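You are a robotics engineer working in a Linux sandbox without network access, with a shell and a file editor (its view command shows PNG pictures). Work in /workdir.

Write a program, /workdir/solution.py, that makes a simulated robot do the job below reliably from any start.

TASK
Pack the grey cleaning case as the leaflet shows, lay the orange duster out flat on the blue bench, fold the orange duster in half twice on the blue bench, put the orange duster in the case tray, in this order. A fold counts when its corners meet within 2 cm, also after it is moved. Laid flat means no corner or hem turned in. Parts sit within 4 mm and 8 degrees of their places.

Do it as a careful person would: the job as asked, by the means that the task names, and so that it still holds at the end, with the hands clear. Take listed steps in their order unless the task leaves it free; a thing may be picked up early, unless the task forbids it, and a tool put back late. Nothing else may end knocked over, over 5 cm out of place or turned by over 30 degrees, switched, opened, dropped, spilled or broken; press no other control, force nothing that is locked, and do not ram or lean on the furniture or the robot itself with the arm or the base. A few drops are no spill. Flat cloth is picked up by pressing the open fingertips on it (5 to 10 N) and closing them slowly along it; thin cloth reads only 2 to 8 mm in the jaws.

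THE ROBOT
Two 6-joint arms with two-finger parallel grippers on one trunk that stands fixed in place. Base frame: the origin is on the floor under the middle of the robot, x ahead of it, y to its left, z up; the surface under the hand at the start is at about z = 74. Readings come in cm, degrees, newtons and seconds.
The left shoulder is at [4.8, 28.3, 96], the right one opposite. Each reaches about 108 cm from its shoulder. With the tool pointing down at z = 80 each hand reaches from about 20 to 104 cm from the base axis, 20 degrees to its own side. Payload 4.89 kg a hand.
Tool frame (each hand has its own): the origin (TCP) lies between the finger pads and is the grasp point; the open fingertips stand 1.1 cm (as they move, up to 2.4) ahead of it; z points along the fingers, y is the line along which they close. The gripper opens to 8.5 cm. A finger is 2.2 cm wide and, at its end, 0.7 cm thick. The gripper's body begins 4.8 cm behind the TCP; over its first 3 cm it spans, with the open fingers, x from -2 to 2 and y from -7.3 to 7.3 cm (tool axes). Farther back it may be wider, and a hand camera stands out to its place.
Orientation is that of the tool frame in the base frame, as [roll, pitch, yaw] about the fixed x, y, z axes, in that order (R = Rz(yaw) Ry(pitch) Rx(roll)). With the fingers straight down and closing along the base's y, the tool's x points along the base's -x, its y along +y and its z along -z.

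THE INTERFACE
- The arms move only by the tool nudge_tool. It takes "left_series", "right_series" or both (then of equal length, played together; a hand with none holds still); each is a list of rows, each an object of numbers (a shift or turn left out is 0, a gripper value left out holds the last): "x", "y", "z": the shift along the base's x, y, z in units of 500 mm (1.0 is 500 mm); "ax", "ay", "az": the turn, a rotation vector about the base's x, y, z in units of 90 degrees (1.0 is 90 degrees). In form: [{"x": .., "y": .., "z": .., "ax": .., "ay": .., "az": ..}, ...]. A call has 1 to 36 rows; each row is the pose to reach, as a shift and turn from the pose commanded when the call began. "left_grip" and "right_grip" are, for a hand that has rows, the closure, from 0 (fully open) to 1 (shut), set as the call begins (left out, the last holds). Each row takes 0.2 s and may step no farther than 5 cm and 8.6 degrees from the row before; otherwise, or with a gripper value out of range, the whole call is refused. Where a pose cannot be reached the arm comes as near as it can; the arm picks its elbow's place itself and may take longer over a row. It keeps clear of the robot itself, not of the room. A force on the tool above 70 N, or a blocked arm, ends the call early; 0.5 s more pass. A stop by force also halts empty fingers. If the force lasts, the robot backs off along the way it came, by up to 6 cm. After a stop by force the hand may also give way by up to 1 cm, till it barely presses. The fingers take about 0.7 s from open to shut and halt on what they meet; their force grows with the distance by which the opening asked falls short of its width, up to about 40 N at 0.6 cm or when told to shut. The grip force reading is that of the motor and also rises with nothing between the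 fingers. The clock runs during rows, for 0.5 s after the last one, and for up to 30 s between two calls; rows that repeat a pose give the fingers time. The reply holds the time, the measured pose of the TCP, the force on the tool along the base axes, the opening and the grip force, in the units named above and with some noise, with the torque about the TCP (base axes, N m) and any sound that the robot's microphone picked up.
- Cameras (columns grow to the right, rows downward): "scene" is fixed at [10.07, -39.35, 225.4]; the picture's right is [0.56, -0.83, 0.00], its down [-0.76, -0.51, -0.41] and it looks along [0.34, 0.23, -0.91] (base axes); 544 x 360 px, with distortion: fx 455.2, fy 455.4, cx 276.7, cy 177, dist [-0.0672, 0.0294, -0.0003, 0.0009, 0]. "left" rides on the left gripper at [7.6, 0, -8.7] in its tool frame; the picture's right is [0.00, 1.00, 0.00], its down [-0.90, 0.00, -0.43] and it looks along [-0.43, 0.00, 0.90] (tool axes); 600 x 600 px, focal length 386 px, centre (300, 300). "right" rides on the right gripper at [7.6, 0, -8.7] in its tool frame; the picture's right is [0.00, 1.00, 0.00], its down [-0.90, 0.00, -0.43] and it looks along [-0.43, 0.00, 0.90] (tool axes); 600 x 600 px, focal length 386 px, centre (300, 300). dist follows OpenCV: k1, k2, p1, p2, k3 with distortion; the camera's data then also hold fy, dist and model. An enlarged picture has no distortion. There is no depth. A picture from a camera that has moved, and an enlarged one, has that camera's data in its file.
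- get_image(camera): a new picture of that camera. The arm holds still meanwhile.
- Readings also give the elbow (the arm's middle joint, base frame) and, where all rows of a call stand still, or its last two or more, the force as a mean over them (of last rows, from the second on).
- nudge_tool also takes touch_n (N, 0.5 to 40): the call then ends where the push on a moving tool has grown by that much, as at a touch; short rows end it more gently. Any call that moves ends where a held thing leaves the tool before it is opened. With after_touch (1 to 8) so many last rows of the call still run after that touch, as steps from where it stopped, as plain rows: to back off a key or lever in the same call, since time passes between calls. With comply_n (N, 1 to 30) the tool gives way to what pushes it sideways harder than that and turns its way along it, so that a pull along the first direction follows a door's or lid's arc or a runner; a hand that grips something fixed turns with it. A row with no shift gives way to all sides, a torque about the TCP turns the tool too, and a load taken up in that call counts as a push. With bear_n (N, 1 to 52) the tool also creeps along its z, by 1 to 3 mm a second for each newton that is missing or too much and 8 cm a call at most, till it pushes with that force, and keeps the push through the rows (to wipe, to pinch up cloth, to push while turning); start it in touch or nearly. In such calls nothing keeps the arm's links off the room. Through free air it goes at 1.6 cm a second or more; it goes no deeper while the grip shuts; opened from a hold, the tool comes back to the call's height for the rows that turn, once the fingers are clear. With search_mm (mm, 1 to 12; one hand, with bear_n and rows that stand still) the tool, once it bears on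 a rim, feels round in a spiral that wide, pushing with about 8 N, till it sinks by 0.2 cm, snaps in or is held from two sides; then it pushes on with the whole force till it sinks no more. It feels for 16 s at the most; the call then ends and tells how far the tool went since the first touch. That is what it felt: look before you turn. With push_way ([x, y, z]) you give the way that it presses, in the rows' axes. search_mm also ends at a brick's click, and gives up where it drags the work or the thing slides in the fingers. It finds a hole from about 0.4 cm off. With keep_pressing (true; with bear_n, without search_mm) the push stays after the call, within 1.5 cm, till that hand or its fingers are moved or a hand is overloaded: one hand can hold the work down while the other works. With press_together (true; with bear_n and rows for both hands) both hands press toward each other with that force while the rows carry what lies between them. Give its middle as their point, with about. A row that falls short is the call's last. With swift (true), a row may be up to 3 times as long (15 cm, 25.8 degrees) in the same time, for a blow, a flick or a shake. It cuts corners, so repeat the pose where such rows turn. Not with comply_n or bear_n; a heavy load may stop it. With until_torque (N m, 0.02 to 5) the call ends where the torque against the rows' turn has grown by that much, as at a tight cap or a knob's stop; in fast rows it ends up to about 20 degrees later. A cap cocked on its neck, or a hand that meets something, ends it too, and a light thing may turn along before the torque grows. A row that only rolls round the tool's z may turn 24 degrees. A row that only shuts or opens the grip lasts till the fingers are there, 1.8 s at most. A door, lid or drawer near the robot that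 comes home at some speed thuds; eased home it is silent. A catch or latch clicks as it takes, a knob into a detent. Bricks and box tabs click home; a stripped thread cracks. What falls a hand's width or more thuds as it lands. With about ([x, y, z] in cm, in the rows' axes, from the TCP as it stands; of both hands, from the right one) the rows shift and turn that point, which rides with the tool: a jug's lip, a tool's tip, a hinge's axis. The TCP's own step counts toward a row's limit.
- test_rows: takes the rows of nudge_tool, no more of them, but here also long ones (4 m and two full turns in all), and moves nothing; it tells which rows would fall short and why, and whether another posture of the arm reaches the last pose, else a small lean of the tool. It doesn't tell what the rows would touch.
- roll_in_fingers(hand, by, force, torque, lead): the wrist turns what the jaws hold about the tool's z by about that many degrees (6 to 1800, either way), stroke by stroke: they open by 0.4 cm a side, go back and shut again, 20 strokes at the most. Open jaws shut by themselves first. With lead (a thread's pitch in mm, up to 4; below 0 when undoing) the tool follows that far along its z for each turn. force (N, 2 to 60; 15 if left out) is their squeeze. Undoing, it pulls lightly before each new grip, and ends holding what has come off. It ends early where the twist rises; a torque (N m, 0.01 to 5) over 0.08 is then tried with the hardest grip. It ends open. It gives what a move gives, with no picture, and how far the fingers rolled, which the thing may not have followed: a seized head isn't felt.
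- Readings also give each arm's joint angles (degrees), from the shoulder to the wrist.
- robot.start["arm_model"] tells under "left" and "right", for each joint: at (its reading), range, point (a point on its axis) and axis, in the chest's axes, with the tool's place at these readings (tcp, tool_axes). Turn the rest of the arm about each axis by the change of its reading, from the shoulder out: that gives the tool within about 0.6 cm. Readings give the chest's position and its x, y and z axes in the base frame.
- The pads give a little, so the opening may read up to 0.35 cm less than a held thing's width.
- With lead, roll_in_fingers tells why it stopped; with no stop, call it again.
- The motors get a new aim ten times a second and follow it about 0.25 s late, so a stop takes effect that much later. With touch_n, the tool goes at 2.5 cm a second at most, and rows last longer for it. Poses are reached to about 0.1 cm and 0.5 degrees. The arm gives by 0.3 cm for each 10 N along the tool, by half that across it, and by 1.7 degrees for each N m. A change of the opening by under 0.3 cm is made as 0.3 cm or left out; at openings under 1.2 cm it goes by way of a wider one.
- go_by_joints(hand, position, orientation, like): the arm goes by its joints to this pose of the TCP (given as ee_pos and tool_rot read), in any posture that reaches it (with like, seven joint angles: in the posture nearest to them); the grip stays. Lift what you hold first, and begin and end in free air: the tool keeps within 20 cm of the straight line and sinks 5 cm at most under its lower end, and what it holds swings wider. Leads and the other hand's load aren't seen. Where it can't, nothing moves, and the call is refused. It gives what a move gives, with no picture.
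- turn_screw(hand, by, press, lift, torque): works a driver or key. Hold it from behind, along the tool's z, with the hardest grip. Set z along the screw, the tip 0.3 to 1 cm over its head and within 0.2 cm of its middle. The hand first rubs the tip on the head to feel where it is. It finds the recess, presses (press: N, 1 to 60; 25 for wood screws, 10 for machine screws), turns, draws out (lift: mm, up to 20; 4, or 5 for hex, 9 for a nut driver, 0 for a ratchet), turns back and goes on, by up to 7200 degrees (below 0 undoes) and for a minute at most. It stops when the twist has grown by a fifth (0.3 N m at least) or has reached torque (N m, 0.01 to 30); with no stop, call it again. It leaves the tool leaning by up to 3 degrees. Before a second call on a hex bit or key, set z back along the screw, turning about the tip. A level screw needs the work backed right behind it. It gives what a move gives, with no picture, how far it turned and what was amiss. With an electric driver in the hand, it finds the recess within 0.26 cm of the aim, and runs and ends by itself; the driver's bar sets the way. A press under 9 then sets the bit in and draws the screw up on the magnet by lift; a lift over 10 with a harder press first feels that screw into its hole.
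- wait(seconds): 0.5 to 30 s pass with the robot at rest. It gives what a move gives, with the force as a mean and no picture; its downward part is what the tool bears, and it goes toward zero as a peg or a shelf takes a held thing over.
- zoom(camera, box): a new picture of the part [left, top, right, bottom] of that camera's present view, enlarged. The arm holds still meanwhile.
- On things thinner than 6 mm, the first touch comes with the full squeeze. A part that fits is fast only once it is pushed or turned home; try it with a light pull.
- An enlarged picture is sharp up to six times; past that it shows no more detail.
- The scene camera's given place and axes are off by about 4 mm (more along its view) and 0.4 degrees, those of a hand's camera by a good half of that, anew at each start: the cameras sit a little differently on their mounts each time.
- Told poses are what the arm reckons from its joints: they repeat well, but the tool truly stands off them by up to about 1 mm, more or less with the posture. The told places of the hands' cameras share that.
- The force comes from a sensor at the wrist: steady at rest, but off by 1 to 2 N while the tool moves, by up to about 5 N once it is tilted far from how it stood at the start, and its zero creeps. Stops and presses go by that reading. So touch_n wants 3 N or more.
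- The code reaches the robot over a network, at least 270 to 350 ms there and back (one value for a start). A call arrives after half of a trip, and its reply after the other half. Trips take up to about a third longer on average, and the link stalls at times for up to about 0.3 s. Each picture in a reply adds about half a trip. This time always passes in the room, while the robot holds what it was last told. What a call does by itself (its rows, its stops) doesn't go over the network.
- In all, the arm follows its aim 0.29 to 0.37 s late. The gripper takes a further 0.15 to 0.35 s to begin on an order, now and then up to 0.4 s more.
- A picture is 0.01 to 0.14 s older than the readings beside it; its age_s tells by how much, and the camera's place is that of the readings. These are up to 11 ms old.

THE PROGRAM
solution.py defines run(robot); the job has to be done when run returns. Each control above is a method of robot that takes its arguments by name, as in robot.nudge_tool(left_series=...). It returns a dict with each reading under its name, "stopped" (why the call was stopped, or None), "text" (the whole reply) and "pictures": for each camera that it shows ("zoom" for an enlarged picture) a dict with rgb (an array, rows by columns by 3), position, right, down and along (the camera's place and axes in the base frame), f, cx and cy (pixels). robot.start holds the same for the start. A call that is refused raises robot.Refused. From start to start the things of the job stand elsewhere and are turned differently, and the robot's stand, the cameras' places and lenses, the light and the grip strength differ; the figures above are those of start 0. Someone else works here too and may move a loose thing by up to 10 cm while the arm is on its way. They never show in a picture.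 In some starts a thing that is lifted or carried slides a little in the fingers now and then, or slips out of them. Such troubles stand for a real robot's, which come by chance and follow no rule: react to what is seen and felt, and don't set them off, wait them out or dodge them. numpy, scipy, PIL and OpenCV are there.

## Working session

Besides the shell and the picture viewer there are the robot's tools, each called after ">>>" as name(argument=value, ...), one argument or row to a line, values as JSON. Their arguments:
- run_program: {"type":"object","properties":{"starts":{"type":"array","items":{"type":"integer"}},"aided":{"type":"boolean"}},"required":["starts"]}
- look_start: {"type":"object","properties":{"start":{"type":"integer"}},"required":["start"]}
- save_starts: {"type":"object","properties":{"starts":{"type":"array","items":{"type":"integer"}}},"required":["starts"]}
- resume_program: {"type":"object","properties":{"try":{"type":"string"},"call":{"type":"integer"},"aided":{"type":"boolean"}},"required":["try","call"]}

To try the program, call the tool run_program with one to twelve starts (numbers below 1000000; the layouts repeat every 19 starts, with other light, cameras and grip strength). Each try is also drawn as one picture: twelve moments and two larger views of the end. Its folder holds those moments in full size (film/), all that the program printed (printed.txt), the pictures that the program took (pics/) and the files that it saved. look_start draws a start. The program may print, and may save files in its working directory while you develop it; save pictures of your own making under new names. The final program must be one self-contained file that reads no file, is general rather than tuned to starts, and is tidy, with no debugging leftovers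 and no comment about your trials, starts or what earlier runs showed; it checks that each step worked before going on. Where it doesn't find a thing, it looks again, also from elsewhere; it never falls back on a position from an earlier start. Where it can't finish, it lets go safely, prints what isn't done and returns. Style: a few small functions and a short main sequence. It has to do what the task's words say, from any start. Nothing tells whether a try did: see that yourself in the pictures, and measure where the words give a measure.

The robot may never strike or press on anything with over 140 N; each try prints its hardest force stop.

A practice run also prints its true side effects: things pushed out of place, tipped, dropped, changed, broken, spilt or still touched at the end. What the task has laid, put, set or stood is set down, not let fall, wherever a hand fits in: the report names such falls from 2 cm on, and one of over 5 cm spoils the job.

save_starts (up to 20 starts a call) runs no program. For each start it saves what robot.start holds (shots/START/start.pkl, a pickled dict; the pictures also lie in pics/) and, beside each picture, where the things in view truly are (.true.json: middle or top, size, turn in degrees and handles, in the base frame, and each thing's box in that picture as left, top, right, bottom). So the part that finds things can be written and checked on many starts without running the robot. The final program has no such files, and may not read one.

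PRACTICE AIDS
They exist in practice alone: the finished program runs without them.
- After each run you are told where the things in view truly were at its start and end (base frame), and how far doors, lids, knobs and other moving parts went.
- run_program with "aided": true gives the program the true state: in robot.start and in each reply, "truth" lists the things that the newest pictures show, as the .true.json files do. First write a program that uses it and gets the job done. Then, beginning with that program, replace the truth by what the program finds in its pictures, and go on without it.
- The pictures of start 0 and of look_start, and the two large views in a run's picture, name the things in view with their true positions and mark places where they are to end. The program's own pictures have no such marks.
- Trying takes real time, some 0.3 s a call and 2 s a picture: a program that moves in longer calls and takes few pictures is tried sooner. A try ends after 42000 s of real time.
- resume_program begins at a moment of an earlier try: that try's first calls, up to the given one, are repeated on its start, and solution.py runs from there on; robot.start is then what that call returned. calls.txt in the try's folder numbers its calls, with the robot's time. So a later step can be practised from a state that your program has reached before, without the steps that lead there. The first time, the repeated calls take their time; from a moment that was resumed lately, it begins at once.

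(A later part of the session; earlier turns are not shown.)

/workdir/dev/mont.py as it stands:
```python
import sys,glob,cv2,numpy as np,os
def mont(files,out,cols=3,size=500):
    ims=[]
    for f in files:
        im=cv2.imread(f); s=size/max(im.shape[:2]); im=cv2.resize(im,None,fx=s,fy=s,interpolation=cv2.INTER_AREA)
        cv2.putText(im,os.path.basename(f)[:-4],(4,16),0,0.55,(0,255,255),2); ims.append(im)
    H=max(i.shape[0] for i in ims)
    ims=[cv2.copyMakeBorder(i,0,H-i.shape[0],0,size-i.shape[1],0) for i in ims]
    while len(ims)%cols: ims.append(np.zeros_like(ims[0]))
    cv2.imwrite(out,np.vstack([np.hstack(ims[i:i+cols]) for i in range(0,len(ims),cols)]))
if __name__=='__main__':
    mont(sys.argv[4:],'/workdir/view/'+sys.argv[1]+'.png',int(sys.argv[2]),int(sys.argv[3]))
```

```bash
cd /workdir/dev; cat p1_see.py
```

```text
# ---------------------------------------------------------------- the parts and the case

# sections: (from, to, radius, colours) up from the foot; mark: its telling colour and that colour's height;
# socket: its place along the row; hole: the socket's half widths; hold: the fingertips' height on it.
Part = namedtuple("Part", "name sections mark socket hole hold")
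CAN, TUBE, JAR, BRUSH, BOTTLE, VIAL = PARTS = (
    Part("contact cleaner can", ((0, 9.1, 2.25, (RED,)), (9.1, 9.55, 2.2, (WHITE,)), (9.55, 12.45, 2.05, (RED,))),
         (RED, 8.0), 9.65, (2.35, 2.35), 7.5),
    Part("swab tube", ((0, 7.6, 1.25, (GREEN,)), (7.6, 8.8, 1.36, (WHITE,))),
         (GREEN, 3.8), 5.05, (1.35, 1.35), 6.2),
    Part("polish jar", ((0, 4.2, 2.0, (YELLOW,)), (4.2, 5.5, 2.08, (DARK, WHITE))),
         (YELLOW, 2.1), 0.7, (2.1, 2.1), 3.5),
    Part("dusting brush", ((0, 8.5, 0.65, (DARK,)), (8.5, 10.05, 0.6, (WHITE, DARK)), (10.05, 12.2, 0.5, (YELLOW,))),
         (YELLOW, 11.1), -3.3, (0.7, 0.9), 7.0),
    Part("spirit bottle", ((0, 5.7, 1.7, (WHITE,)), (5.7, 8.2, 0.9, (BLUE,))),
         (BLUE, 7.3), -6.9, (1.8, 1.8), 3.7),
    Part("dial oil vial", ((0, 5.1, 0.85, (BROWN, DARK, ORANGE)), (5.1, 7.8, 0.63, (DARK,))),
         (BROWN, 4.2), -10.6, (0.94, 0.94), 3.6),
)
CASE_SIZE, TRAY_SIZE = np.array([28.0, 25.0]), np.array([20.0, 24.2])
CASE_TOP, SOCKET_FLOOR, TRAY_FLOOR = BENCH_Z + 3.6, BENCH_Z + 0.55, BENCH_Z + 0.4
SOCKET_ROW, TRAY_MIDDLE = 10.3, -3.6

# Where a part is: the middle of its foot and the direction to its cap.
Place = namedtuple("Place", "foot axis")


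def length(part):
    return part.sections[-1][1]


def radius(part):
    return 0.8 if part is BRUSH else max(section[2] for section in part.sections)


def stands(place):
    return place.axis[2] > 0.7


def middle(part, place):
    return place.foot + place.axis * length(part) / 2


def either_way(part, place):
    """The place, and for a lying part also the same place end for end."""
    return [place] if stands(place) else [place, Place(place.foot + place.axis * length(part), -place.axis)]


def solids(part, place, extra=0.0):
    """The rim points of each of the part's sections."""
    first = unit(np.cross(place.axis, [0.1, 0.2, 0.3]))
    rim = ring(24)[:, :2] @ np.array([first, np.cross(place.axis, first)])
    return [np.concatenate([place.foot + level * place.axis + (size + extra) * rim
                            for level in (low - extra, high + extra)]) for low, high, size, _ in part.sections]


def colour_worth(colours):
    """What each colour counts where a section of these colours should show."""
    worth = np.zeros(GREY + 1)
    worth[[BENCH, GREY]] = -0.4, 0.2 if DARK in colours else -0.6
    worth[list(colours)] = 1
    return worth


def likeness(view, part, place):
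    """How well the picture shows the part there (up to 1), and how much of it is in view."""
    bodies = solids(part, place)
    outline = view.pixels(np.concatenate(bodies))
    halo = max(int(0.35 * view.focal / norm(view.position - place.foot)), 5)
    low = np.maximum(outline.min(axis=0) - halo - 1, 0).astype(int)
    high = np.minimum(outline.max(axis=0) + halo + 2, view.colours.shape[::-1]).astype(int)
    if (high - low < 3).any():
        return 0.0, 0.0
    seen = view.colours[low[1]:high[1], low[0]:high[0]]
    drawn = np.zeros_like(seen)
    level = (view.position - place.foot) @ place.axis
    for index in np.argsort([-abs(level - (section[0] + section[1]) / 2) for section in part.sections]):
        view.fill(drawn, bodies[index], index + 2, low)
    fringe, around = (cv2.dilate(drawn, np.ones((2 * size + 1,) * 2, np.uint8)) > 0 for size in (1, halo))
    drawn[around & ~fringe] = 1
    counts = np.bincount((drawn * 11 + seen).ravel(), minlength=55).reshape(5, 11)[1:len(bodies) + 2]
    counts[:, UNSEEN] = 0
    areas = counts.sum(axis=1) + 1e-6
    right = np.array([row @ colour_worth(section[3]) for row, section in zip(counts[1:], part.sections)])
    weights = areas[1:] ** 0.5
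    alone = counts[0, [BENCH, GREY]].sum() / areas[0]
    score = (right / areas[1:]) @ weights / weights.sum() * (0.15 + 0.85 * alone)
    return score, min(areas[1:].sum() / cv2.contourArea(cv2.convexHull(outline.astype(np.float32))), 1.0)


def joint_likeness(views, part, place):
    scores, shares = np.transpose([likeness(view, part, place) for view in views])
    return scores @ shares / max(shares.sum(), 0.7)


def best_likeness(views, part, place):
    """The joint likeness, allowing each camera to be off by a few millimetres."""
    shifts = [Place(place.foot + [x, y, 0], place.axis) for x, y in product((-0.3, -0.15, 0, 0.15, 0.3), repeat=2)]
    scores, shares = np.transpose([max(likeness(view, part, shifted) for shifted in shifts) for view in views])
    return scores @ shares / max(shares.sum(), 0.7)


def fit_part(views, part, place, halvings, free=False):
    """Move a guessed place over the bench, or `free` in space, till it fits best; returns score and place."""
    centre = middle(part, place)

    def placed(values):
        axis = Rotation.from_rotvec(values[3:], degrees=True).apply(place.axis)
        return Place(centre + values[:3] - axis * length(part) / 2, axis)

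    steps = [0.6, 0.6, 0.6 * free, 8 * free, 8 * free, 0 if stands(place) else 6]
    best, values = climb(lambda trial: joint_likeness(views, part, placed(trial)), np.zeros(6), steps, halvings)
    return best, placed(values)


def guesses(view, part, floor):
    """For each patch of the part's telling colour, a list of standing places and one of lying places."""
    colour, level = part.mark
    blur = 0.3 * radius(part) * view.focal / (view.position[2] - floor)
    patch = cv2.GaussianBlur((view.colours == colour).astype(np.float32), (0, 0), blur) > 0.25
    for pixel in cv2.connectedComponentsWithStats(patch.astype(np.uint8))[3][1:]:
        yield [Place(at(view.on_level(pixel, floor + level + more), floor), UP) for more in (-1.5, 0, 1.5)]
        yield [Place(view.on_level(pixel, floor + radius(part)) - axis * level, axis) for axis in ring(36)]


def find_part(views, part, allowed, free=False):
    """The part's best fit (score, place) in these pictures; `allowed` tells where its middle may be."""
    fits = []
    for view, floor in product(views, (BENCH_Z, CASE_TOP)[:1 + free]):
        groups = [[place for place in group if allowed(middle(part, place))] for group in guesses(view, part, floor)]
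        for group in list(filter(None, groups))[:24]:
            fits.append(fit_part(views, part, max(group, key=lambda place: likeness(view, part, place)[0]), 1))
    places = [fit_part(views, part, place, 3, free)[1]
              for _, rough in sorted(fits, key=lambda fit: -fit[0])[:3] for place in either_way(part, rough)]
    score, place = max(((best_likeness(views, part, place), place) for place in places),
                       key=lambda fit: fit[0], default=(0, None))
    log(f"find {part.name} {score:.2f}", place and np.round([*middle(part, place), *place.axis], 1))
    return score, place


def blank_out(view, part, place):
    """Hide a known part, so that it is not taken for another."""
    for body in solids(part, place, 0.3):
        view.fill(view.colours, body, UNSEEN)


def in_case(case, points):
    """Base-frame places of points given from the case's middle; case is (x, y, yaw)."""
    return turn("z", case[2]).apply(points) + at(case, 0)


def over_case(case, points, size=CASE_SIZE, centre=0.0):
    """Whether the points lie over the case, or over another rectangle of it."""
    local = (np.asarray(points)[..., :2] - case[:2]) @ turn("z", case[2]).as_matrix()[:2, :2]
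    return (abs(local - [centre, 0]) < size / 2).all(axis=-1)


def seat(case, part):
    """The part's place in its socket."""
    return Place(in_case(case, [SOCKET_ROW, part.socket, SOCKET_FLOOR]), UP)


def shows_seated(view, case, part):
    """Whether the part's telling colour shows above its socket."""
    colour, level = part.mark
    level = max(level, CASE_TOP - SOCKET_FLOOR + 0.6)
    size = next(size for _, high, size, _ in part.sections if high > level)
    flank = seat(case, part).foot + level * UP + 0.9 * size * ring(24)
    share = np.mean(view.sample(view.colours, flank + [[[0, 0, -0.3]], [[0, 0, 0]], [[0, 0, 0.3]]]) == colour)
    log(f"seated {part.name} {share:.2f}")
    return share > 0.08


def socket_rims(parts):
    """Points on the sockets' rims, from the case's middle, and their outward directions."""
    points, outward = [], []
    for part in parts:
        if part is BRUSH:
            normals = np.repeat(ring(4), 3, axis=0)
            offsets = normals * [*part.hole, 0] + np.cross(UP, normals) * np.tile([-0.35, 0, 0.35], 4)[:, None]
        else:
            normals = ring(40)
            offsets = normals * part.hole[0]
        points.append(offsets + [SOCKET_ROW, part.socket, CASE_TOP])
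        outward.append(normals)
    return np.concatenate(points), np.concatenate(outward)


def rim_contrast(view, case, parts, width):
    """How much lighter the case is just outside the sockets' rims than just inside."""
    points, outward = socket_rims(parts)
    outer, inner = (view.sample(view.grey, in_case(case, points + sign * width * outward), 1) for sign in (1, -1))
    usable = (view.sample(view.colours, in_case(case, points + width * outward)) != UNSEEN) & (inner > 0)
    return float(np.mean(np.clip((outer - inner) / (outer + 5), -0.3, 0.3) * usable))


def rim_edges(view, case, parts):
    """Pixels at which the sockets' rims show, with the rim points they belong to."""
    points, outward = socket_rims(parts)
    steps = np.arange(-0.25, 0.251, 0.01)
    lines = in_case(case, (points[:, None] + steps[:, None] * outward[:, None]).reshape(-1, 3))
    lines = lines.reshape(len(points), -1, 3)
    grey = view.sample(view.grey, lines, 1)
    rise = (grey[:, 10:] - grey[:, :-10]) / (grey[:, -8:].mean(axis=1, keepdims=True) + 5)
    peak = rise.max(axis=1, keepdims=True)
    weights = np.maximum(rise - 0.7 * peak, 0) + 1e-9
    offsets = weights @ steps[5:-5] / weights.sum(axis=1)
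    good = (peak[:, 0] > 0.09) & (peak[:, 0] < 0.75) & (abs(offsets) < 0.17)
    good &= (view.sample(view.colours, lines) != UNSEEN).all(axis=1)
    return view.pixels(in_case(case, points + offsets[:, None] * outward))[good], points[good], outward[good]


def rim_errors(view, edges, case):
    pixels, points, outward = edges
    seen = view.on_level(pixels, CASE_TOP)
    return np.sum((seen - in_case(case, points)) * turn("z", case[2]).apply(outward), axis=1)


def fit_case(view, guess, parts, span=1.5):
    """The case's place from the rims of these parts' empty sockets, and the rims' contrast."""
    pivot = np.array([SOCKET_ROW, np.mean([part.socket for part in parts]), 0])
    start = in_case(guess, pivot)[:2]

    def placed(values):
        return np.array([*(values[:2] - turn("z", values[2]).apply(pivot)[:2]), values[2]])

    shifts = np.arange(-span, span + 0.01, 0.25)
    grid = [np.array([*start, guess[2]]) + (x, y, 0) for x, y in product(shifts, shifts)]
    values = max(grid, key=lambda trial: rim_contrast(view, placed(trial), parts, 0.2))
    turning = 1.5 if len(parts) > 1 else 0
    for width in (0.2, 0.1):
        _, values = climb(lambda trial: rim_contrast(view, placed(trial), parts, width),
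                          values, [width, width, turning], 2)
    for _ in range(2):
        edges = rim_edges(view, placed(values), parts)
        if len(edges[0]) < 8:
            return guess, 0.0
        values = least_squares(lambda trial: np.append(rim_errors(view, edges, placed(trial)),
                                                       0.03 * (trial[2] - guess[2])),
                               values, loss="soft_l1", f_scale=0.02).x
    return placed(values), rim_contrast(view, placed(values), parts, 0.1)


def calibrate(views, case):
    """The camera's true mounting and the case's place, from the sockets seen from several poses."""
    edges = [rim_edges(view, fit_case(view, case, PARTS)[0], PARTS) for view in views]

    def errors(values):
        for view in views:
            view.remount(values[:6])
        misses = np.concatenate([rim_errors(view, edge, values[6:]) for view, edge in zip(views, edges)])
        return np.append(0.05 * np.arctan(misses / 0.05), 0.25 * values[:6])

    fit = least_squares(errors, [0] * 6 + [*case])
    log("calibration", np.round(fit.x, 3), np.std(fit.fun), np.mean(fit.fun), len(fit.fun))
    return fit.x[:6], fit.x[6:]


class Plan:
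    """A grid of cells on a level plane, to lay pictures out as seen from above."""

    def __init__(self, low=(20, -85), high=(110, 80), cell=0.5):
        self.low, self.cell = np.array(low, float), cell
        self.cells = np.stack(np.meshgrid(*(np.arange(a, b, cell) for a, b in zip(low, high)), indexing="ij"), axis=-1)

    def points(self, z):
        return np.dstack([self.cells, np.full(self.cells.shape[:2], z)])

    def colours(self, views, z):
        return np.array([view.sample(view.colours, self.points(z)) for view in views])

    def value(self, image, points):
        index = np.clip(np.rint((np.asarray(points)[..., :2] - self.low) / self.cell), 0, np.array(image.shape) - 1)
        return image[tuple(np.moveaxis(index.astype(int), -1, 0))]

    def outline(self, points):
        """The cells inside the convex outline of these points."""
        index = np.rint((np.asarray(points)[:, :2] - self.low) / self.cell).astype(np.int32)
        return cv2.fillConvexPoly(np.zeros(self.cells.shape[:2], np.uint8), cv2.convexHull(index[:, ::-1].copy()), 1) > 0

    def opened(self, mask, size):
        """The mask without what is narrower than size."""
        return cv2.morphologyEx(mask.astype(np.uint8), cv2.MORPH_OPEN, np.ones((int(size / self.cell) | 1,) * 2)) > 0

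    def distance(self, mask):
        """How far each cell is from the mask."""
        return distance_transform_edt(~mask) * self.cell if mask.any() else np.full(mask.shape, 99.0)


def largest(mask):
    """The largest connected patch of the mask."""
    count, labels, stats, _ = cv2.connectedComponentsWithStats(mask.astype(np.uint8))
    return labels == 1 + np.argmax(stats[1:, cv2.CC_STAT_AREA]) if count > 1 else mask


def find_case(view):
    """The case's rough place from a picture that shows all of it, or None."""
    plan = Plan(cell=0.4)
    colours = plan.colours([view], CASE_TOP - 1)[0]
    offsets = Plan((-22, -22), (22.2, 22.2), plan.cell).cells
    fits = []
    for yaw in range(-40, 41, 2):
        inside, around = (over_case(np.array([0, 0, yaw]), offsets, CASE_SIZE + extra) for extra in (0.5, 4))
        seen, dark, seen_around, bare = (
            cv2.filter2D(mask.astype(np.float32), -1, zone / zone.sum()) for mask, zone in (
                (colours != UNSEEN, inside), (np.isin(colours, (DARK, GREY)), inside),
                (colours != UNSEEN, around & ~inside), (colours == BENCH, around & ~inside)))
        merit = dark / np.maximum(seen, 0.85) * bare / np.maximum(seen_around, 0.7)
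        fits.append((merit.max(), *plan.cells.reshape(-1, 2)[np.argmax(merit)], yaw))
    log("find case", np.round(max(fits), 2))
    return np.array(max(fits)[1:]) if max(fits)[0] > 0.55 else None


def mark_case(view, case):
    """Tell the case's plain grey from the darker things on it."""
    plain = (view.colours == DARK) & over_case(case, view.ground(CASE_TOP - 1), CASE_SIZE + 1)
    if plain.any():
        view.colours[plain & (view.grey > 0.68 * np.median(view.grey[plain]))] = GREY


class Survey:
    """The bench top, the loose parts on it and the room around them, from pictures taken high up."""

    def __init__(self, views, case, parts):
        self.plan = plan = Plan()
        self.case = case
        bare = (plan.colours(views, BENCH_Z) == BENCH).any(axis=0)
        top = plan.outline(plan.cells[largest(plan.opened(bare, 2.5)) | over_case(case, plan.cells, CASE_SIZE + 6)])
        self.inside = plan.distance(~top) - plan.distance(top)
        self.walls = over_case(case, plan.cells) & ~over_case(case, plan.cells, TRAY_SIZE - 0.6, TRAY_MIDDLE)
        self.places = {part: seat(case, part) for part in PARTS if part not in parts}
        for view in views:
            self.tidy(view, None)
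        for part in parts:
            score, place = find_part(views, part, lambda point: plan.value(self.inside, point) > -1.5)
            if score > 0.43:
                self.places[part] = place
                for view in views:
                    blank_out(view, part, place)
        covered = ~bare & (plan.colours(views, BENCH_Z) != UNSEEN).any(axis=0)
        self.taken = plan.opened(covered & (self.inside > 1) & ~over_case(case, plan.cells, CASE_SIZE + 4), 1.5)

    def tidy(self, view, wanted):
        """Hide in a picture the room beyond the bench, the duster and the known parts but the wanted one."""
        beyond = self.plan.value(self.inside, view.ground(BENCH_Z)) < 0.8
        view.colours[beyond & np.isin(view.colours, (DARK, BROWN, WHITE, ORANGE))] = UNSEEN
        kernel = np.ones((int(view.focal / (view.position[2] - BENCH_Z)) * 2 + 1,) * 2, np.uint8)
        duster = cv2.dilate(cv2.erode((view.colours == ORANGE).astype(np.uint8), kernel), kernel, iterations=2)
        view.colours[(duster > 0) & np.isin(view.colours, (ORANGE, BROWN))] = BENCH
        mark_case(view, self.case)
        for part in self.places.keys() - {wanted}:
            blank_out(view, part, self.places[part])
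        return view

    def footprint(self, part):
        return self.plan.outline(np.concatenate(solids(part, self.places[part])))

    def room(self, part, low=False):
        """How far each cell is from the things other than this part; `low` counts the case's walls too."""
        taken = self.taken | self.walls & low
        for other in self.places.keys() - {part}:
            taken |= self.footprint(other)
        return self.plan.distance(taken)
```

```bash
cd /workdir/dev; cat p2_pack.py; cat /tmp/fl.sh /tmp/pics.sh; ls /workdir /workdir/runs | head -80
```

```text
# ---------------------------------------------------------------- packing

TRAVEL_Z = 91.0
LOOKOUT_Z = 116.0
HOVER = 2.7
YAW_RANGE = {"left": (-150, 110), "right": (-110, 150)}
# Lookouts of the left and the right hand, from the case's middle.
SURVEY_SPOTS = (((-8, 66), (-6, 18)), ((2, 46), (4, 4)), ((-18, 80), (-14, 34)), ((16, 74), (12, 36)))


def parked(hand, case):
    return (at([46, 50], LOOKOUT_Z) if hand == "left" else in_case(case, [-8, -22, LOOKOUT_Z])), tool()


def withdraw(rig):
    """Draw low hands back along their fingers, to above everything on the bench."""
    for hand in HANDS:
        position, rotation = rig.pose(hand)
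        if position[2] < TRAVEL_Z + 5:
            back = position - rotation.apply([0, 0, 9])
            rig.go(hand, (back, rotation), (at(back, max(back[2], TRAVEL_Z + 8)), rotation))


def locate_case(rig, empty):
    """Look for the case from above with the right hand; the sockets of these parts are empty."""
    for spot in ((48, -36), (58, -30), (44, -44), (54, -20)):
        rig.go("right", (at(spot, LOOKOUT_Z), tool()), settle=1)
        view = rig.look("right")
        case = find_case(view)
        if case is not None:
            return fit_case(view, case, empty)[0] if empty else case
    raise Failed("the case is not in sight")


def calibrate_on_case(rig, case):
    """Measure the right camera's mounting on the empty sockets; returns the case's refined place."""
    views = []
    for yaw, offset in ((-70, (0, -3, 20)), (0, (2, 0, 14)), (90, (0, 8, 22)), (90, (-6, 4, 12))):
        pose = in_case(case, np.add([SOCKET_ROW, 0, CASE_TOP], offset)), tool(case[2] + yaw)
        rig.go("right", pose, settle=1)
        views.append(rig.look_at("right", in_case(case, socket_rims(PARTS)[0]), 45))
    rig.mount["right"], case = calibrate(views, case)
    return case


def survey(rig, case, parts, first):
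    """Look over the bench with both hands, from more places until the first of the parts is found."""
    views = []
    withdraw(rig)
    for spots in np.roll(SURVEY_SPOTS, -first, axis=0):
        rig.move({hand: [(at(case[:2] + spot, LOOKOUT_Z), tool())] for hand, spot in zip(HANDS, spots)},
                 gaps=dict.fromkeys(HANDS, OPEN), settle=1)
        views += [rig.look(hand) for hand in HANDS]
        found = find_case(views[-1]) if spots[1][1] < 20 else None
        if found is not None and norm(found[:2] - case[:2]) > 2:
            case = locate_case(rig, parts)
        seen = Survey(deepcopy(views), case, parts)
        if parts[0] in seen.places:
            return seen
    raise Failed(f"the {parts[0].name} is not in sight")


def grasp_pose(part, place, yaw, along):
    """The tool pose that takes a standing part by its top, or a lying one `along` from its foot."""
    if stands(place):
        rotation, tips = swing(UP, place.axis) * tool(yaw), place.foot + part.hold * place.axis
    else:
        flat = bearing(place.axis)
        rotation = swing(heading(flat), place.axis) * tool(yaw + wrap(flat - yaw, 180))
        tips = place.foot + along * place.axis + rotation.apply([0, 0, min(radius(part) - 0.25, 1.2)])
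    return tips - rotation.apply([0, 0, tip_length(2 * radius(part))]), rotation


def overhead(part, place, yaw):
    """The tool pose that has the camera above the part, with all of it in view."""
    return at(middle(part, place) + (7.6 if stands(place) else 4.5) * heading(yaw), TRAVEL_Z), tool(yaw)


def choose_grasp(seen, hand, part, options):
    """Of these (yaw, along), the first within reach that leaves the fingers room, or None."""
    place, ranked = seen.places[part], []
    room = seen.room(part, low=not stands(place))
    for rank, (yaw, along) in enumerate(options):
        position, rotation = grasp_pose(part, place, yaw, along)
        span = radius(part) + np.array([0.8, 1.5, 3.0, 4.5])
        gaps = seen.plan.value(room, position + np.outer([span, -span], rotation.apply([0, 1, 0]))).reshape(2, 4)
        if (YAW_RANGE[hand][0] < yaw < YAW_RANGE[hand][1] and reaches(hand, position, rotation)
                and reaches(hand, *overhead(part, place, yaw)) and gaps[:, :2].min() > 0.6
                and (hand == "right" or position[1] > seen.case[1])):
            ranked.append((min(gaps.min(), 3.0) - 0.02 * rank, yaw, along))
    return max(ranked)[1:] if ranked else None


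def free_spot(seen, part):
    """A clear spot on the bench near the case that both hands reach."""
    room = np.minimum(seen.room(part, low=True), seen.inside + 2) * ~over_case(seen.case, seen.plan.cells)
    spots = seen.plan.points(BENCH_Z)[::4, ::4].reshape(-1, 3)
    merit = np.minimum(room[::4, ::4].ravel(), 10) - 0.1 * norm(spots - in_case(seen.case, [0, 22, BENCH_Z]))
    return next(spot for spot in spots[np.argsort(-merit)]
                if all(reaches(hand, spot + 3 * UP, tool()) for hand in HANDS))


def holds_part(rig, hand):
    return hand in rig.held and 0.7 < rig.gap(hand) < 5


def hold(rig, hand, part, place):
    """Shut the fingers on a part at this place, and note how it sits in them."""
    rig.grip({hand: 0}, rows=2)
    position, rotation = rig.pose(hand)
    rig.held[hand] = Place(rotation.inv().apply(place.foot - position), rotation.inv().apply(place.axis))
    log("gripped", rig.gap(hand), rig.state[f"{hand}_gripper_force"])
    if not holds_part(rig, hand):
        raise Failed(f"the {hand} hand missed the {part.name}")


def held_place(rig, hand):
    position, rotation = rig.pose(hand)
    return Place(position + rotation.apply(rig.held[hand].foot), rotation.apply(rig.held[hand].axis))


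def with_foot_at(rig, hand, foot, rotation):
    """The tool pose that brings the held part's foot there."""
    return foot - rotation.apply(rig.held[hand].foot), rotation


def carry(rig, hand, part, *feet, rotation=None, **options):
    """Take the held part's foot through these points."""
    rotation = rig.rotation(hand) if rotation is None else rotation
    stopped = rig.go(hand, *(with_foot_at(rig, hand, foot, rotation) for foot in feet), **options)
    if not holds_part(rig, hand) or stopped and "touch_n" not in options:
        raise Failed(f"the {part.name} did not get where it was carried")


def low_way(seen, part, start, end):
    """Points for the held part's foot: close over the bench, around or else over what is in the way."""
    room, clearance = seen.room(part), 5.0 if stands(start) else 12.0
    aside, ways = unit(np.cross(UP, end - start.foot)), []
    count = int(norm(end - start.foot) / 8) + 1
    for detour in (0, 5, -5, 10, -10):
        via = (start.foot + end) / 2 + detour * aside
        way = np.concatenate([np.linspace(start.foot, via, count, endpoint=False), np.linspace(via, end, count + 1)])
        levels = np.where(over_case(seen.case, way, CASE_SIZE + 5), CASE_TOP + HOVER, BENCH_Z + HOVER)
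        levels[seen.plan.value(room, way) < clearance] = BENCH_Z + 11
        way[:, 2] = maximum_filter(levels, 3)
        cost = way[:, 2].mean() + 0.05 * abs(detour) + 9 * (detour != 0 and seen.plan.value(seen.inside, via) < 10)
        ways.append((cost, way))
    way = min(ways, key=lambda option: option[0])[1]
    way[:2, 2] = np.maximum(way[:2, 2], start.foot[2] + 1)
    return way[[0, *range(len(way))]]


def transport(rig, hand, part, seen, feet, rotation):
    """Lift the held part and take its foot through these points."""
    way = low_way(seen, part, held_place(rig, hand), feet[0])
    turns = [tool(*angles) for angles in np.linspace(tool_angles(hand, rig.rotation(hand)), tool_angles(hand, rotation), len(way))]
    poses = [with_foot_at(rig, hand, *step) for step in [*zip(way, turns), *product(feet, [rotation])]]
    if rig.go(hand, *poses, settle=1) or not holds_part(rig, hand):
        raise Failed(f"the {part.name} did not get where it was carried")


def release(rig, hand, part):
    rig.grip({hand: 2 * radius(part) + 1.6}, rows=2)
    del rig.held[hand]
    rig.shift(hand, rig.rotation(hand).apply([0, 0, -10]))


def set_down(rig, hand, part, seen):
    """Put the held part on a clear spot; a lying part ends with its top toward the right."""
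    spot, axis = free_spot(seen, part), rig.held[hand].axis
    if axis[2] > -0.7:
        rotation = tool(90 * np.sign(axis[0]))
        spot = spot + radius(part) * UP - rotation.apply(axis) * length(part) / 2
    else:
        rotation = tool(30, 60) if part is BRUSH else tool()
    transport(rig, hand, part, seen, [spot + HOVER * UP], rotation)
    carry(rig, hand, part, spot - 0.8 * UP, touch_n=3.5)
    release(rig, hand, part)


def take(rig, hand, part, seen, grasp):
    """Look closely at the part and grip it where it rests."""
    place = seen.places[part]
    position, rotation = overhead(part, place, grasp[0])
    rig.move({hand: [(position + 10 * UP, rotation), (position, rotation)],
              OTHER[hand]: [parked(OTHER[hand], seen.case)] * 2}, settle=1)
    view = seen.tidy(rig.look_at(hand, np.concatenate(solids(part, place)), 45), part)
    (score, place), *reversed_fit = (fit_part([view], part, guess, 6) for guess in either_way(part, place))
    log(f"close look {part.name} {score:.2f}", np.round([*middle(part, place), bearing(place.axis)], 2), [round(f[0], 2) for f in reversed_fit])
    if score < max([0.4] + [fit[0] for fit in reversed_fit]):
        raise Failed(f"the {part.name} is not where it was thought to be")
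    position, rotation = grasp_pose(part, place, *grasp)
    depth = length(part) - part.hold if stands(place) else 2 * radius(part)
    clear = position - rotation.apply([0, 0, depth + 1])
    rig.go(hand, (at(clear, max(clear[2], TRAVEL_Z - 2)), rotation), (clear, rotation),
           gap=2 * radius(part) + 1.8, settle=2)
    rig.go(hand, (position, rotation), touch_n=4)
    if norm(rig.position(hand) - position) > 0.9:
        raise Failed(f"something is in the way at the {part.name}")
    hold(rig, hand, part, place)
    if part is BRUSH and not stands(place) and rig.gap(hand) > 1.4:
        hold(rig, hand, part, Place(place.foot - 0.2 * UP, place.axis))


def inspect(rig, hand, part, seen):
    """Find the part's place in space from two close pictures, as it may lean or lie on something."""
    centre, views = middle(part, seen.places[part]), []
    rig.go(OTHER[hand], parked(OTHER[hand], seen.case))
    for offset in ([-10, 0, 7], [0, 8 * np.sign(-centre[1]), 7]):
        position, rotation = overhead(part, seen.places[part], 0)
        rig.go(hand, (position + offset, rotation), settle=1)
        views.append(seen.tidy(rig.look(hand), part))
    score, place = find_part(views, part, lambda point: norm(point - centre) < 12, free=True)
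    if score < 0.35:
        raise Failed(f"the {part.name} is no longer where it was")
    if place.axis[2] > 0.99 or abs(place.axis[2]) < 0.12:
        axis = UP if stands(place) else heading(bearing(place.axis))
        place = Place(middle(part, place) - axis * length(part) / 2, axis)
    seen.places[part] = place


def drag_clear(rig, hand, part, seen):
    """Draw a lying part away from what it lies against, with the fingertips on it."""
    place = seen.places[part]
    top = middle(part, place) + (radius(part) + tip_length(0)) * UP
    across = unit(np.cross(UP, place.axis))
    way = max((across, -across), key=lambda way: seen.plan.value(seen.room(part, low=True), top + 2.5 * way))
    rotation = tool(wrap(bearing(across), 180))
    rig.go(hand, (at(top, TRAVEL_Z + 4), rotation), (top + 2 * UP, rotation), gap=0)
    rig.go(hand, (top - UP, rotation), touch_n=3)
    rig.shift(hand, 4 * way, speed=4, bear_n=3)


def relay(rig, part, seen):
    """Move the part to where it can be taken better."""
    place = seen.places[part]
    if stands(place):
        options = [(yaw, 0) for yaw in sorted(range(-90, 91, 15), key=abs)]
    else:
        options = [(wrap(bearing(place.axis) + flip), length(part) * share)
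                   for share in (0.45, 0.3, 0.6, 0.15, 0.7) for flip in (0, 180)]
    for hand in HANDS:
        grasp = choose_grasp(seen, hand, part, options)
        if grasp:
            take(rig, hand, part, seen, grasp)
            return set_down(rig, hand, part, seen)
    if stands(place):
        raise Failed(f"the {part.name} is out of reach")
    drag_clear(rig, nearer_hand(middle(part, place)), part, seen)


def nearer_hand(point):
    return "left" if point[1] > 0 else "right"


def hand_over(rig, part, seen):
    """Pass a part that the left hand took lying to the right hand, which takes it by its top."""
    foot = free_spot(seen, part) + [0, 4, 11]
    transport(rig, "left", part, seen, [foot], tool(-90))
    axis, rotation = tool(90, 45).apply(-UP), tool(90, 45)
    rig.move({"left": [with_foot_at(rig, "left", foot, tool(-90, 45))],
              "right": [(foot + (length(part) + 8) * axis, rotation)]}, gaps={"right": 2 * radius(part) + 2.4})
    if not holds_part(rig, "left"):
        raise Failed(f"the {part.name} slipped out of the left hand")
    place = held_place(rig, "left")
    position = place.foot + place.axis * (part.hold + tip_length(2 * radius(part)))
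    rig.go("right", (position + (length(part) - part.hold + 1) * axis, rotation), settle=1)
    if rig.go("right", (position, rotation), touch_n=5):
        raise Failed(f"the {part.name} sits askew in the left hand")
    hold(rig, "right", part, place)
    release(rig, "left", part)
    foot = held_place(rig, "right").foot
    rig.move({"left": [parked("left", seen.case)], "right": [with_foot_at(rig, "right", foot, tool(90))]})


def lower_into_socket(rig, part, foot, rotation):
    """Lower the held part till it touches, feel for the socket if it has stopped too high; returns where its foot is."""
    carry(rig, "right", part, at(foot, CASE_TOP + HOVER - 0.4), rotation=rotation, settle=1)
    carry(rig, "right", part, foot - 1.2 * UP, rotation=rotation, touch_n=4)
    touched = held_place(rig, "right").foot[2]
    log("lowered", part.name, np.round(held_place(rig, "right").foot - foot, 2), rig.state["right_force"])
    if touched > SOCKET_FLOOR + 1.2:
        rig.grip({"right": 0}, rows=3, bear_n=8, search_mm=10)
        log("searched", np.round(held_place(rig, "right").foot - foot, 2))
        if held_place(rig, "right").foot[2] > max(SOCKET_FLOOR + 1.2, touched - 2.2):
            raise Failed(f"the {part.name} did not go into its socket")
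    return held_place(rig, "right").foot


def insert(rig, part, seen):
    """Carry the part over its socket, look again, seat it and see that it stands there."""
    yaw = 0 if part is BRUSH and rig.gap("right") > 1.4 else 90
    way = [(SOCKET_ROW - 7, 12), (SOCKET_ROW - 7, part.socket), (SOCKET_ROW, part.socket)]
    way = way[int(over_case(seen.case, held_place(rig, "right").foot)):]
    transport(rig, "right", part, seen, [in_case(seen.case, [*point, CASE_TOP + HOVER]) for point in way],
              tool(yaw + seen.case[2]))
    view = seen.tidy(rig.look("right"), part)
    blank_out(view, part, held_place(rig, "right"))
    case, contrast = fit_case(view, seen.case, PARTS[PARTS.index(part):][:3])
    log("case", np.round(case, 2), round(contrast, 2), truth("grey cleaning case") and truth("grey cleaning case")["centre"])
    if contrast > 0.1:
        seen.case = case
    foot = seat(seen.case, part).foot
    seen.case = seen.case + at(lower_into_socket(rig, part, foot, tool(yaw + seen.case[2])) - foot, 0)
    release(rig, "right", part)
    rig.go("right", (at(foot - 12 * heading(seen.case[2]), TRAVEL_Z + 6), tool()), gap=OPEN, settle=1)
    if not shows_seated(rig.look("right"), seen.case, part):
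        raise Failed(f"the {part.name} does not stand in its socket")


def pack_part(rig, part, seen, careful):
    """One step toward packing the part; returns whether it is in."""
    if careful or over_case(seen.case, middle(part, seen.places[part]), CASE_SIZE + 4):
        inspect(rig, nearer_hand(seen.places[part].foot), part, seen)
    place = seen.places[part]
    if stands(place):
        hand, options = "right", [(yaw, 0) for yaw in sorted(range(-45, 140, 15), key=lambda yaw: abs(yaw - 85))]
    else:
        hand, options = "left", [(bearing(place.axis), along) for along in (2.5, 1.5, 3.5) if along < part.hold - 1.9]
    grasp = choose_grasp(seen, hand, part, options)
    log("grasp", hand, grasp)
    if grasp is None:
        relay(rig, part, seen)
        return False
    take(rig, hand, part, seen, grasp)
    if hand == "left":
        hand_over(rig, part, seen)
    insert(rig, part, seen)
    return True


def put_back(rig, part, seen):
    """After a failed step: set down the part, if a hand still holds it."""
    for hand in ("right", "left"):
        if holds_part(rig, hand):
            try:
                set_down(rig, hand, part, seen)
            except Failed:
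                pass
    rig.held.clear()


def pack(rig):
    """Put the parts in their sockets in the leaflet's order; returns the case's place."""
    case = calibrate_on_case(rig, locate_case(rig, PARTS))
    for index, part in enumerate(PARTS):
        failures = 0
        for _ in range(12):
            seen = survey(rig, case, PARTS[index:], failures // 2)
            try:
                packed = pack_part(rig, part, seen, failures % 3 == 2)
            except Failed as failure:
                log("FAILED:", failure, rig.gap("left"), rig.gap("right"))
                put_back(rig, part, seen)
                packed, failures = False, failures + 1
            case = seen.case
            if packed:
                break
        else:
            raise Failed(f"the {part.name} is not packed")
    return case
#!/bin/bash
sed -n '/\] duster /,$p' /workdir/runs/$1/log.txt | sed -E 's/ r[0-9]+\]/]/; s/^\[[0-9]+s (#[0-9]+)\]/\1/; s/np.float64//g' | tr -d "'," | cut -c1-${2:-230}
#!/bin/bash
# pics.sh run cols size [first] : montage of the try's pictures
cd /workdir; python3 dev/mont.py a $2 $3 $(ls runs/$1/pics/*.png | sed -n "${4:-1},${5:-\$}p")
/workdir:
__pycache__
dev
pics
runs
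shots
solution.py
start0
view

/workdir/runs:
002_start7
003_start3
004_start11
004_start3
005_start0
005_start1
005_start10
005_start11
005_start2
005_start3
005_start4
005_start5
005_start6
005_start7
005_start8
005_start9
006_start0
006_start1
006_start11
006_start3
006_start4
006_start6
006_start8
006_start9
007_start0
007_start1
007_start10
007_start11
007_start13
007_start15
007_start3
007_start4
007_start5
007_start6
007_start8
007_start9
008_start3
009_start3
010_start3
011_start3
012_start3
013_start3
014_start3
015_start3
016_start3
017_start3
018_start3
019_start3
020_start3
021_start3
022_start3
023_start3
024_start3
025_start3
026_start3
027_start3
028_start3
029_start3
030_start3
031_start3
032_start3
033_start3
034_start3
035_start3
036_start3
037_start3
```

```bash
cd /workdir/runs; ls 034_start3; for r in 030 031 032 033 034 035 036; do echo "== $r"; /tmp/fl.sh ${r}_start3 200 | tail -12; done; ls /workdir/dev/*.txt
```

```text
calls.txt
film
film.png
log.txt
pics
printed.txt
solution.py
texts.txt
truth.jsonl
== 030
#21   MISS [([-0.4 0.3 0.1] 0.5) ([-0.3 0.5 0.8] 1.0)] top 75.0
#27 pinched {left: ([46.4 13.4] 0.24 27.2 True) right: ([57.1 13.2] 0.36 22.0 True)}
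#30   MISS [([1.4 -5.1 2.5] 5.8) ([-6.4 -2.7 0.0] 6.9) ([0.8 -1.3 0.3] 1.6) ([0.6 -3.8 2.2] 4.4)] top 90.6
#34   MISS [([-0.0 0.3 0.1] 0.3) ([0.6 1.2 0.2] 1.4)] top 76.9
#40 duster 254 sides [17.2 14.1 13.8 13.6] [20.1 21.3] (open 0.31 z [0.1 0.2 0.1 0.3] 2.7)
#40   MISS [([-0.1 0.3 0.1] 0.3) ([0.6 1.2 0.2] 1.4)] top 76.7
#43 pinched {right: ([51.2 13.9] 0.63 25.1 False)}
#45   MISS [([5.7 1.5 0.2] 5.9) ([6.0 0.4 0.2] 6.0) ([0.3 -1.1 0.0] 1.1) ([0.3 -1.6 2.5] 3.0) ([6.0 -0.1 2.7] 6.6) ([6.3 -1.2 2.7] 7.0)] top 86.8
#45 0.6 [[-3.3 3.4 -4.9] [-9.0 1.9 -4.7] [-9.3 3.0 -4.7] [-3.0 1.8 -7.4]]
#47   MISS [([4.2 4.5 3.1] 6.9) ([4.7 3.8 3.4] 6.9) ([0.5 -0.7 0.3] 0.9) ([-2.7 2.5 0.0] 3.7) ([6.9 2.0 3.1] 7.8)] top 78.6
#53 duster 214 sides [12.8 14.2 11.3 13.8] [17.6 19.3] (open 0.23 z [0.5 3.8 3.7 0.5] 4.7)
#53   MISS [([-0.3 0.4 0.1] 0.5) ([-3.3 4.7 0.0] 5.7)] top 78.7
== 031
#11 pinched {left: ([46.4 13.5] 0.39 26.7 True) right: ([57.1 13.2] 0.69 15.2 True)}
#12 [[44.4 1.7 0.2] [44.0 2.0 0.1] [44.2 25.4 0.1] [44.4 24.5 0.8]]
#15   MISS [([-1.5 1.4 0.9] 2.2) ([-1.2 -1.2 0.1] 1.7) ([-0.3 2.6 0.8] 2.7) ([-2.0 -0.5 0.8] 2.2) ([0.5 1.9 0.1] 2.0) ([-0.8 0.7 0.7] 1.3)] top 91.8
#19   MISS [([0.7 -1.1 1.3] 1.8) ([-0.0 0.5 1.2] 1.3) ([0.7 -1.6 0.1] 1.7) ([0.6 0.5 1.6] 1.8) ([-0.1 1.6 0.3] 1.6) ([0.6 0.0 0.4] 0.7)] top 77.5
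#25 duster 214 sides [14.8 14.6 13.4 14.7] [21.  19.7] (open 0.25 z [1.7 0.4 0.5 0.1] 2.7)
#25   MISS [([0.7 -1.1 1.3] 1.8) ([-0.0 0.6 1.2] 1.3) ([0.7 -1.7 0.1] 1.8) ([0.6 0.6 1.6] 1.8) ([-0.1 1.7 0.3] 1.7) ([0.6 0.0 0.4] 0.7)] top 76.7
#30 pinched {right: ([52.0 14.8] 0.57 31.3 True)}
#32   MISS [([0.1 -1.6 0.6] 1.7) ([-0.4 -1.1 2.2] 2.5) ([-0.5 0.5 1.6] 1.7) ([0.9 -1.8 3.8] 4.3) ([0.8 -0.2 3.2] 3.3) ([1.3 -0.7 1.6] 2.2)] top 86.6
#32 0.57 [[-6.4 3.0 -0.9] [-6.3 1.4 -1.5] [-6.8 1.9 -3.1] [-5.5 1.2 -4.7]]
#34   MISS [([0.3 -1.0 0.8] 1.3) ([-0.2 0.4 1.1] 1.2) ([-0.5 1.4 0.3] 1.5) ([2.4 -1.9 1.1] 3.3) ([2.1 -0.9 0.3] 2.3) ([-2.6 2.3 0.0] 3.5)] top 78.8
#42 duster 212 sides [14.3 14.7 13.  13.7] [20.  19.4] (open 0.23 z [1.7 0.7 0.8 0.5] 3.7)
#42   MISS [([0.4 -0.2 1.0] 1.1) ([0.2 1.2 0.9] 1.5) ([0.2 -1.4 0.1] 1.4) ([2.9 -1.6 1.2] 3.5) ([2.5 -1.4 0.2] 2.9) ([2.7 -2.8 0.3] 3.9)] top 77.7
== 032
#5 duster 214 sides [14.8 13.2 14.7 14.9] [19.6 21. ] (open 0.25 z [1.7 0.4 0.5 0.1] 2.7)
#5 [[45.7 20.8 1.7] [46.4 19.7 0.4] [45.7 21.4 0.5] [46.3 21.4 0.1]]
#8 pinched {right: ([55.8 14.8] 0.96 28.8 False)}
#9 [[48.9 20.8 1.1] [48.3 19.7 0.4] [47.6 21.4 0.4] [48.2 21.3 0.1]]
#11   MISS [([-1.2 -1.0 1.6] 2.2) ([0.5 -0.8 3.0] 3.1) ([1.7 0.2 1.4] 2.2) ([-1.8 -1.3 4.5] 5.0) ([-0.6 -0.3 2.9] 3.0) ([-2.3 -0.5 1.5] 2.8)] top 90.7
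#11 0.45
#13   MISS [([1.8 -1.5 0.0] 2.3) ([-1.4 3.1 0.1] 3.4) ([0.4 1.6 0.1] 1.7) ([3.7 -4.3 0.2] 5.7) ([1.9 -2.8 0.2] 3.4) ([2.3 -1.2 0.3] 2.6)] top 79.4
#18 duster 226 sides [15.  14.5 14.1 14.1] [19.6 21.2] (open 0.25 z [0.9 0.8 0.7 1.0] 4.4)
#18   MISS [([-1.7 1.4 0.1] 2.2) ([-1.3 2.9 0.2] 3.2) ([0.4 1.5 0.1] 1.6) ([3.6 -4.1 0.1] 5.5) ([1.9 -2.7 0.2] 3.3) ([2.3 -1.2 0.3] 2.6)] top 78.4
== 033
#5 duster 214 sides [14.7 13.4 14.6 15. ] [19.7 21. ] (open 0.25 z [1.7 0.4 0.5 0.1] 2.7)
#5 [[45.7 20.8 1.7] [46.4 19.7 0.4] [45.7 21.4 0.5] [46.3 21.4 0.1]]
#8 pinched {right: ([49.7 18.7] 1.32 29.9 False)}
#9 [[48.0 21.3 0.6] [48.1 19.9 0.2] [47.1 21.6 0.4] [47.4 21.5 0.1]]
#11   MISS [([-0.9 1.2 2.5] 2.9) ([-0.4 -0.9 3.0] 3.2) ([0.5 -2.1 0.5] 2.2) ([-1.2 -0.7 3.2] 3.5) ([-0.3 -1.9 0.7] 2.0) ([-0.8 0.2 0.2] 0.8)] top 95.9
#11 0.63
#13   MISS [([-0.2 2.1 0.4] 2.1) ([-3.5 -0.1 0.4] 3.5) ([3.3 2.2 0.0] 4.0) ([-4.6 -0.0 0.2] 4.6) ([4.4 2.1 0.2] 4.9) ([1.1 -0.1 0.2] 1.1)] top 79.0
#18 duster 190 sides [15.  10.2 13.9 13.3] [18.1 19. ] (open 0.21 z [0.5 0.5 0.5 0.6] 4.3)
#18   MISS [([0.5 -2.1 0.0] 2.2) ([5.2 0.3 0.0] 5.2) ([4.7 2.4 0.0] 5.3) ([6.2 0.1 0.1] 6.2) ([5.7 2.2 0.1] 6.1) ([1.0 -0.2 0.1] 1.0)] top 78.3
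== 034
#5 duster 214 sides [14.7 13.2 14.7 15.1] [19.7 21. ] (open 0.25 z [1.7 0.4 0.5 0.1] 2.7)
#5 [[45.7 20.8 1.7] [46.4 19.7 0.4] [45.7 21.4 0.5] [46.3 21.4 0.1]]
#12 STOP stopped in row 2 (right hand): the held thing left the tool
#18 swept 0.84 6.0
#21 0.69 [[45.0 21.2 1.5] [45.2 20.1 0.4] [44.6 21.8 0.5] [45.0 21.9 0.1]]
#23   MISS [([1.7 1.4 0.0] 2.2) ([-0.5 -0.9 1.2] 1.6) ([1.2 0.5 1.2] 1.8) ([-0.1 -1.8 1.9] 2.6) ([1.6 -0.4 1.9] 2.5) ([0.4 -0.9 0.7] 1.2)] top 92.2
#23 0.39
#25   MISS [([-0.2 0.1 0.2] 0.3) ([-0.2 0.8 0.4] 0.9) ([-0.0 0.7 0.2] 0.7) ([1.2 -2.3 0.2] 2.6) ([1.0 -2.2 0.4] 2.4) ([1.0 -1.5 0.6] 1.9)] top 78.6
#27 STOP stopped in row 3 (right hand): the arm was blocked
#28 STOP stopped in row 3 (right hand): the arm was blocked (forearm on something outside)
#30 duster 229 sides [13.3 15.  15.1 13.6] [20.4 19.8] (open 0.25 z [0.9 0.7 0.5 1.1] 3.4)
#30   MISS [([-0.2 0.1 0.2] 0.3) ([-0.2 0.8 0.4] 0.9) ([-0.0 0.7 0.2] 0.7) ([1.2 -2.2 0.2] 2.5) ([1.0 -2.1 0.4] 2.4) ([1.0 -1.4 0.6] 1.8)] top 77.4
== 035
#5 duster 214 sides [14.7 13.3 14.5 15. ] [19.7 21. ] (open 0.25 z [1.7 0.4 0.5 0.1] 2.7)
#5 [[45.7 20.8 1.7] [46.4 19.7 0.4] [45.7 21.4 0.5] [46.3 21.4 0.1]]
#7 touch [60.48994848 13.65017074 86.66442782] [0.3 0.2 -1.2]
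#9 -0.5 0 [0.6 0.2 -1.4] [[45.7 20.8 1.7] [46.4 19.7 0.4] [45.7 21.4 0.5] [46.3 21.4 0.1]]
#11 1.0 0 [0.3 0.8 -1.6] [[45.7 20.8 1.7] [46.4 19.7 0.4] [45.7 21.4 0.5] [46.3 21.4 0.1]]
#13 1.5 1.5 [0.7 0.3 -1.3] [[45.7 20.8 1.7] [46.4 19.7 0.4] [45.7 21.4 0.5] [46.3 21.4 0.1]]
#15 3.0 1.2 [0.8 0.4 -1.2] [[45.7 20.8 1.7] [46.4 19.7 0.4] [45.7 21.4 0.5] [46.3 21.4 0.1]]
#17 0.0 [[45.7 20.8 1.7] [46.4 19.7 0.4] [45.7 21.4 0.5] [46.3 21.4 0.1]]
== 036
#5 duster 214 sides [14.7 13.3 14.5 15. ] [19.7 21. ] (open 0.25 z [1.7 0.4 0.5 0.1] 2.7)
#5 [[45.7 20.8 1.7] [46.4 19.7 0.4] [45.7 21.4 0.5] [46.3 21.4 0.1]]
#18 swept 0.36 28.5
#19 0.36 [[45.4 20.9 1.8] [45.7 20.5 0.4] [45.0 22.1 0.5] [45.7 22.2 0.1]]
#21   MISS [([-1.5 0.2 0.1] 1.5) ([1.5 -0.3 2.2] 2.7) ([0.0 -0.1 2.3] 2.3) ([2.4 0.2 2.3] 3.3) ([0.9 0.4 2.4] 2.6) ([0.9 0.5 0.1] 1.0)] top 98.0
#21 0.36
#23   MISS [([1.7 1.2 1.2] 2.4) ([0.9 2.9 1.1] 3.2) ([0.8 -1.7 0.1] 1.9) ([4.6 0.0 1.4] 4.8) ([2.9 -1.2 0.2] 3.1) ([3.7 -2.9 0.3] 4.7)] top 78.2
#28 duster 229 sides [15.1 13.6 15.1 14.7] [20.  21.4] (open 0.25 z [1.8 0.7 0.8 0.5] 4.0)
#28   MISS [([1.8 1.2 1.1] 2.4) ([1.0 2.9 1.0] 3.2) ([0.8 -1.7 0.1] 1.9) ([4.7 0.1 1.3] 4.9) ([2.9 -1.1 0.2] 3.1) ([3.7 -2.8 0.3] 4.6)] top 78.0
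/workdir/dev/old_clamp.txt
/workdir/dev/old_crease.txt
/workdir/dev/old_edge1.txt
/workdir/dev/old_edge2.txt
/workdir/dev/old_laying.txt
/workdir/dev/old_laying2.txt
/workdir/dev/old_laying3.txt
/workdir/dev/old_p3.txt
/workdir/dev/old_p4.txt
/workdir/dev/old_scoop.txt
/workdir/dev/old_sweep.txt
```

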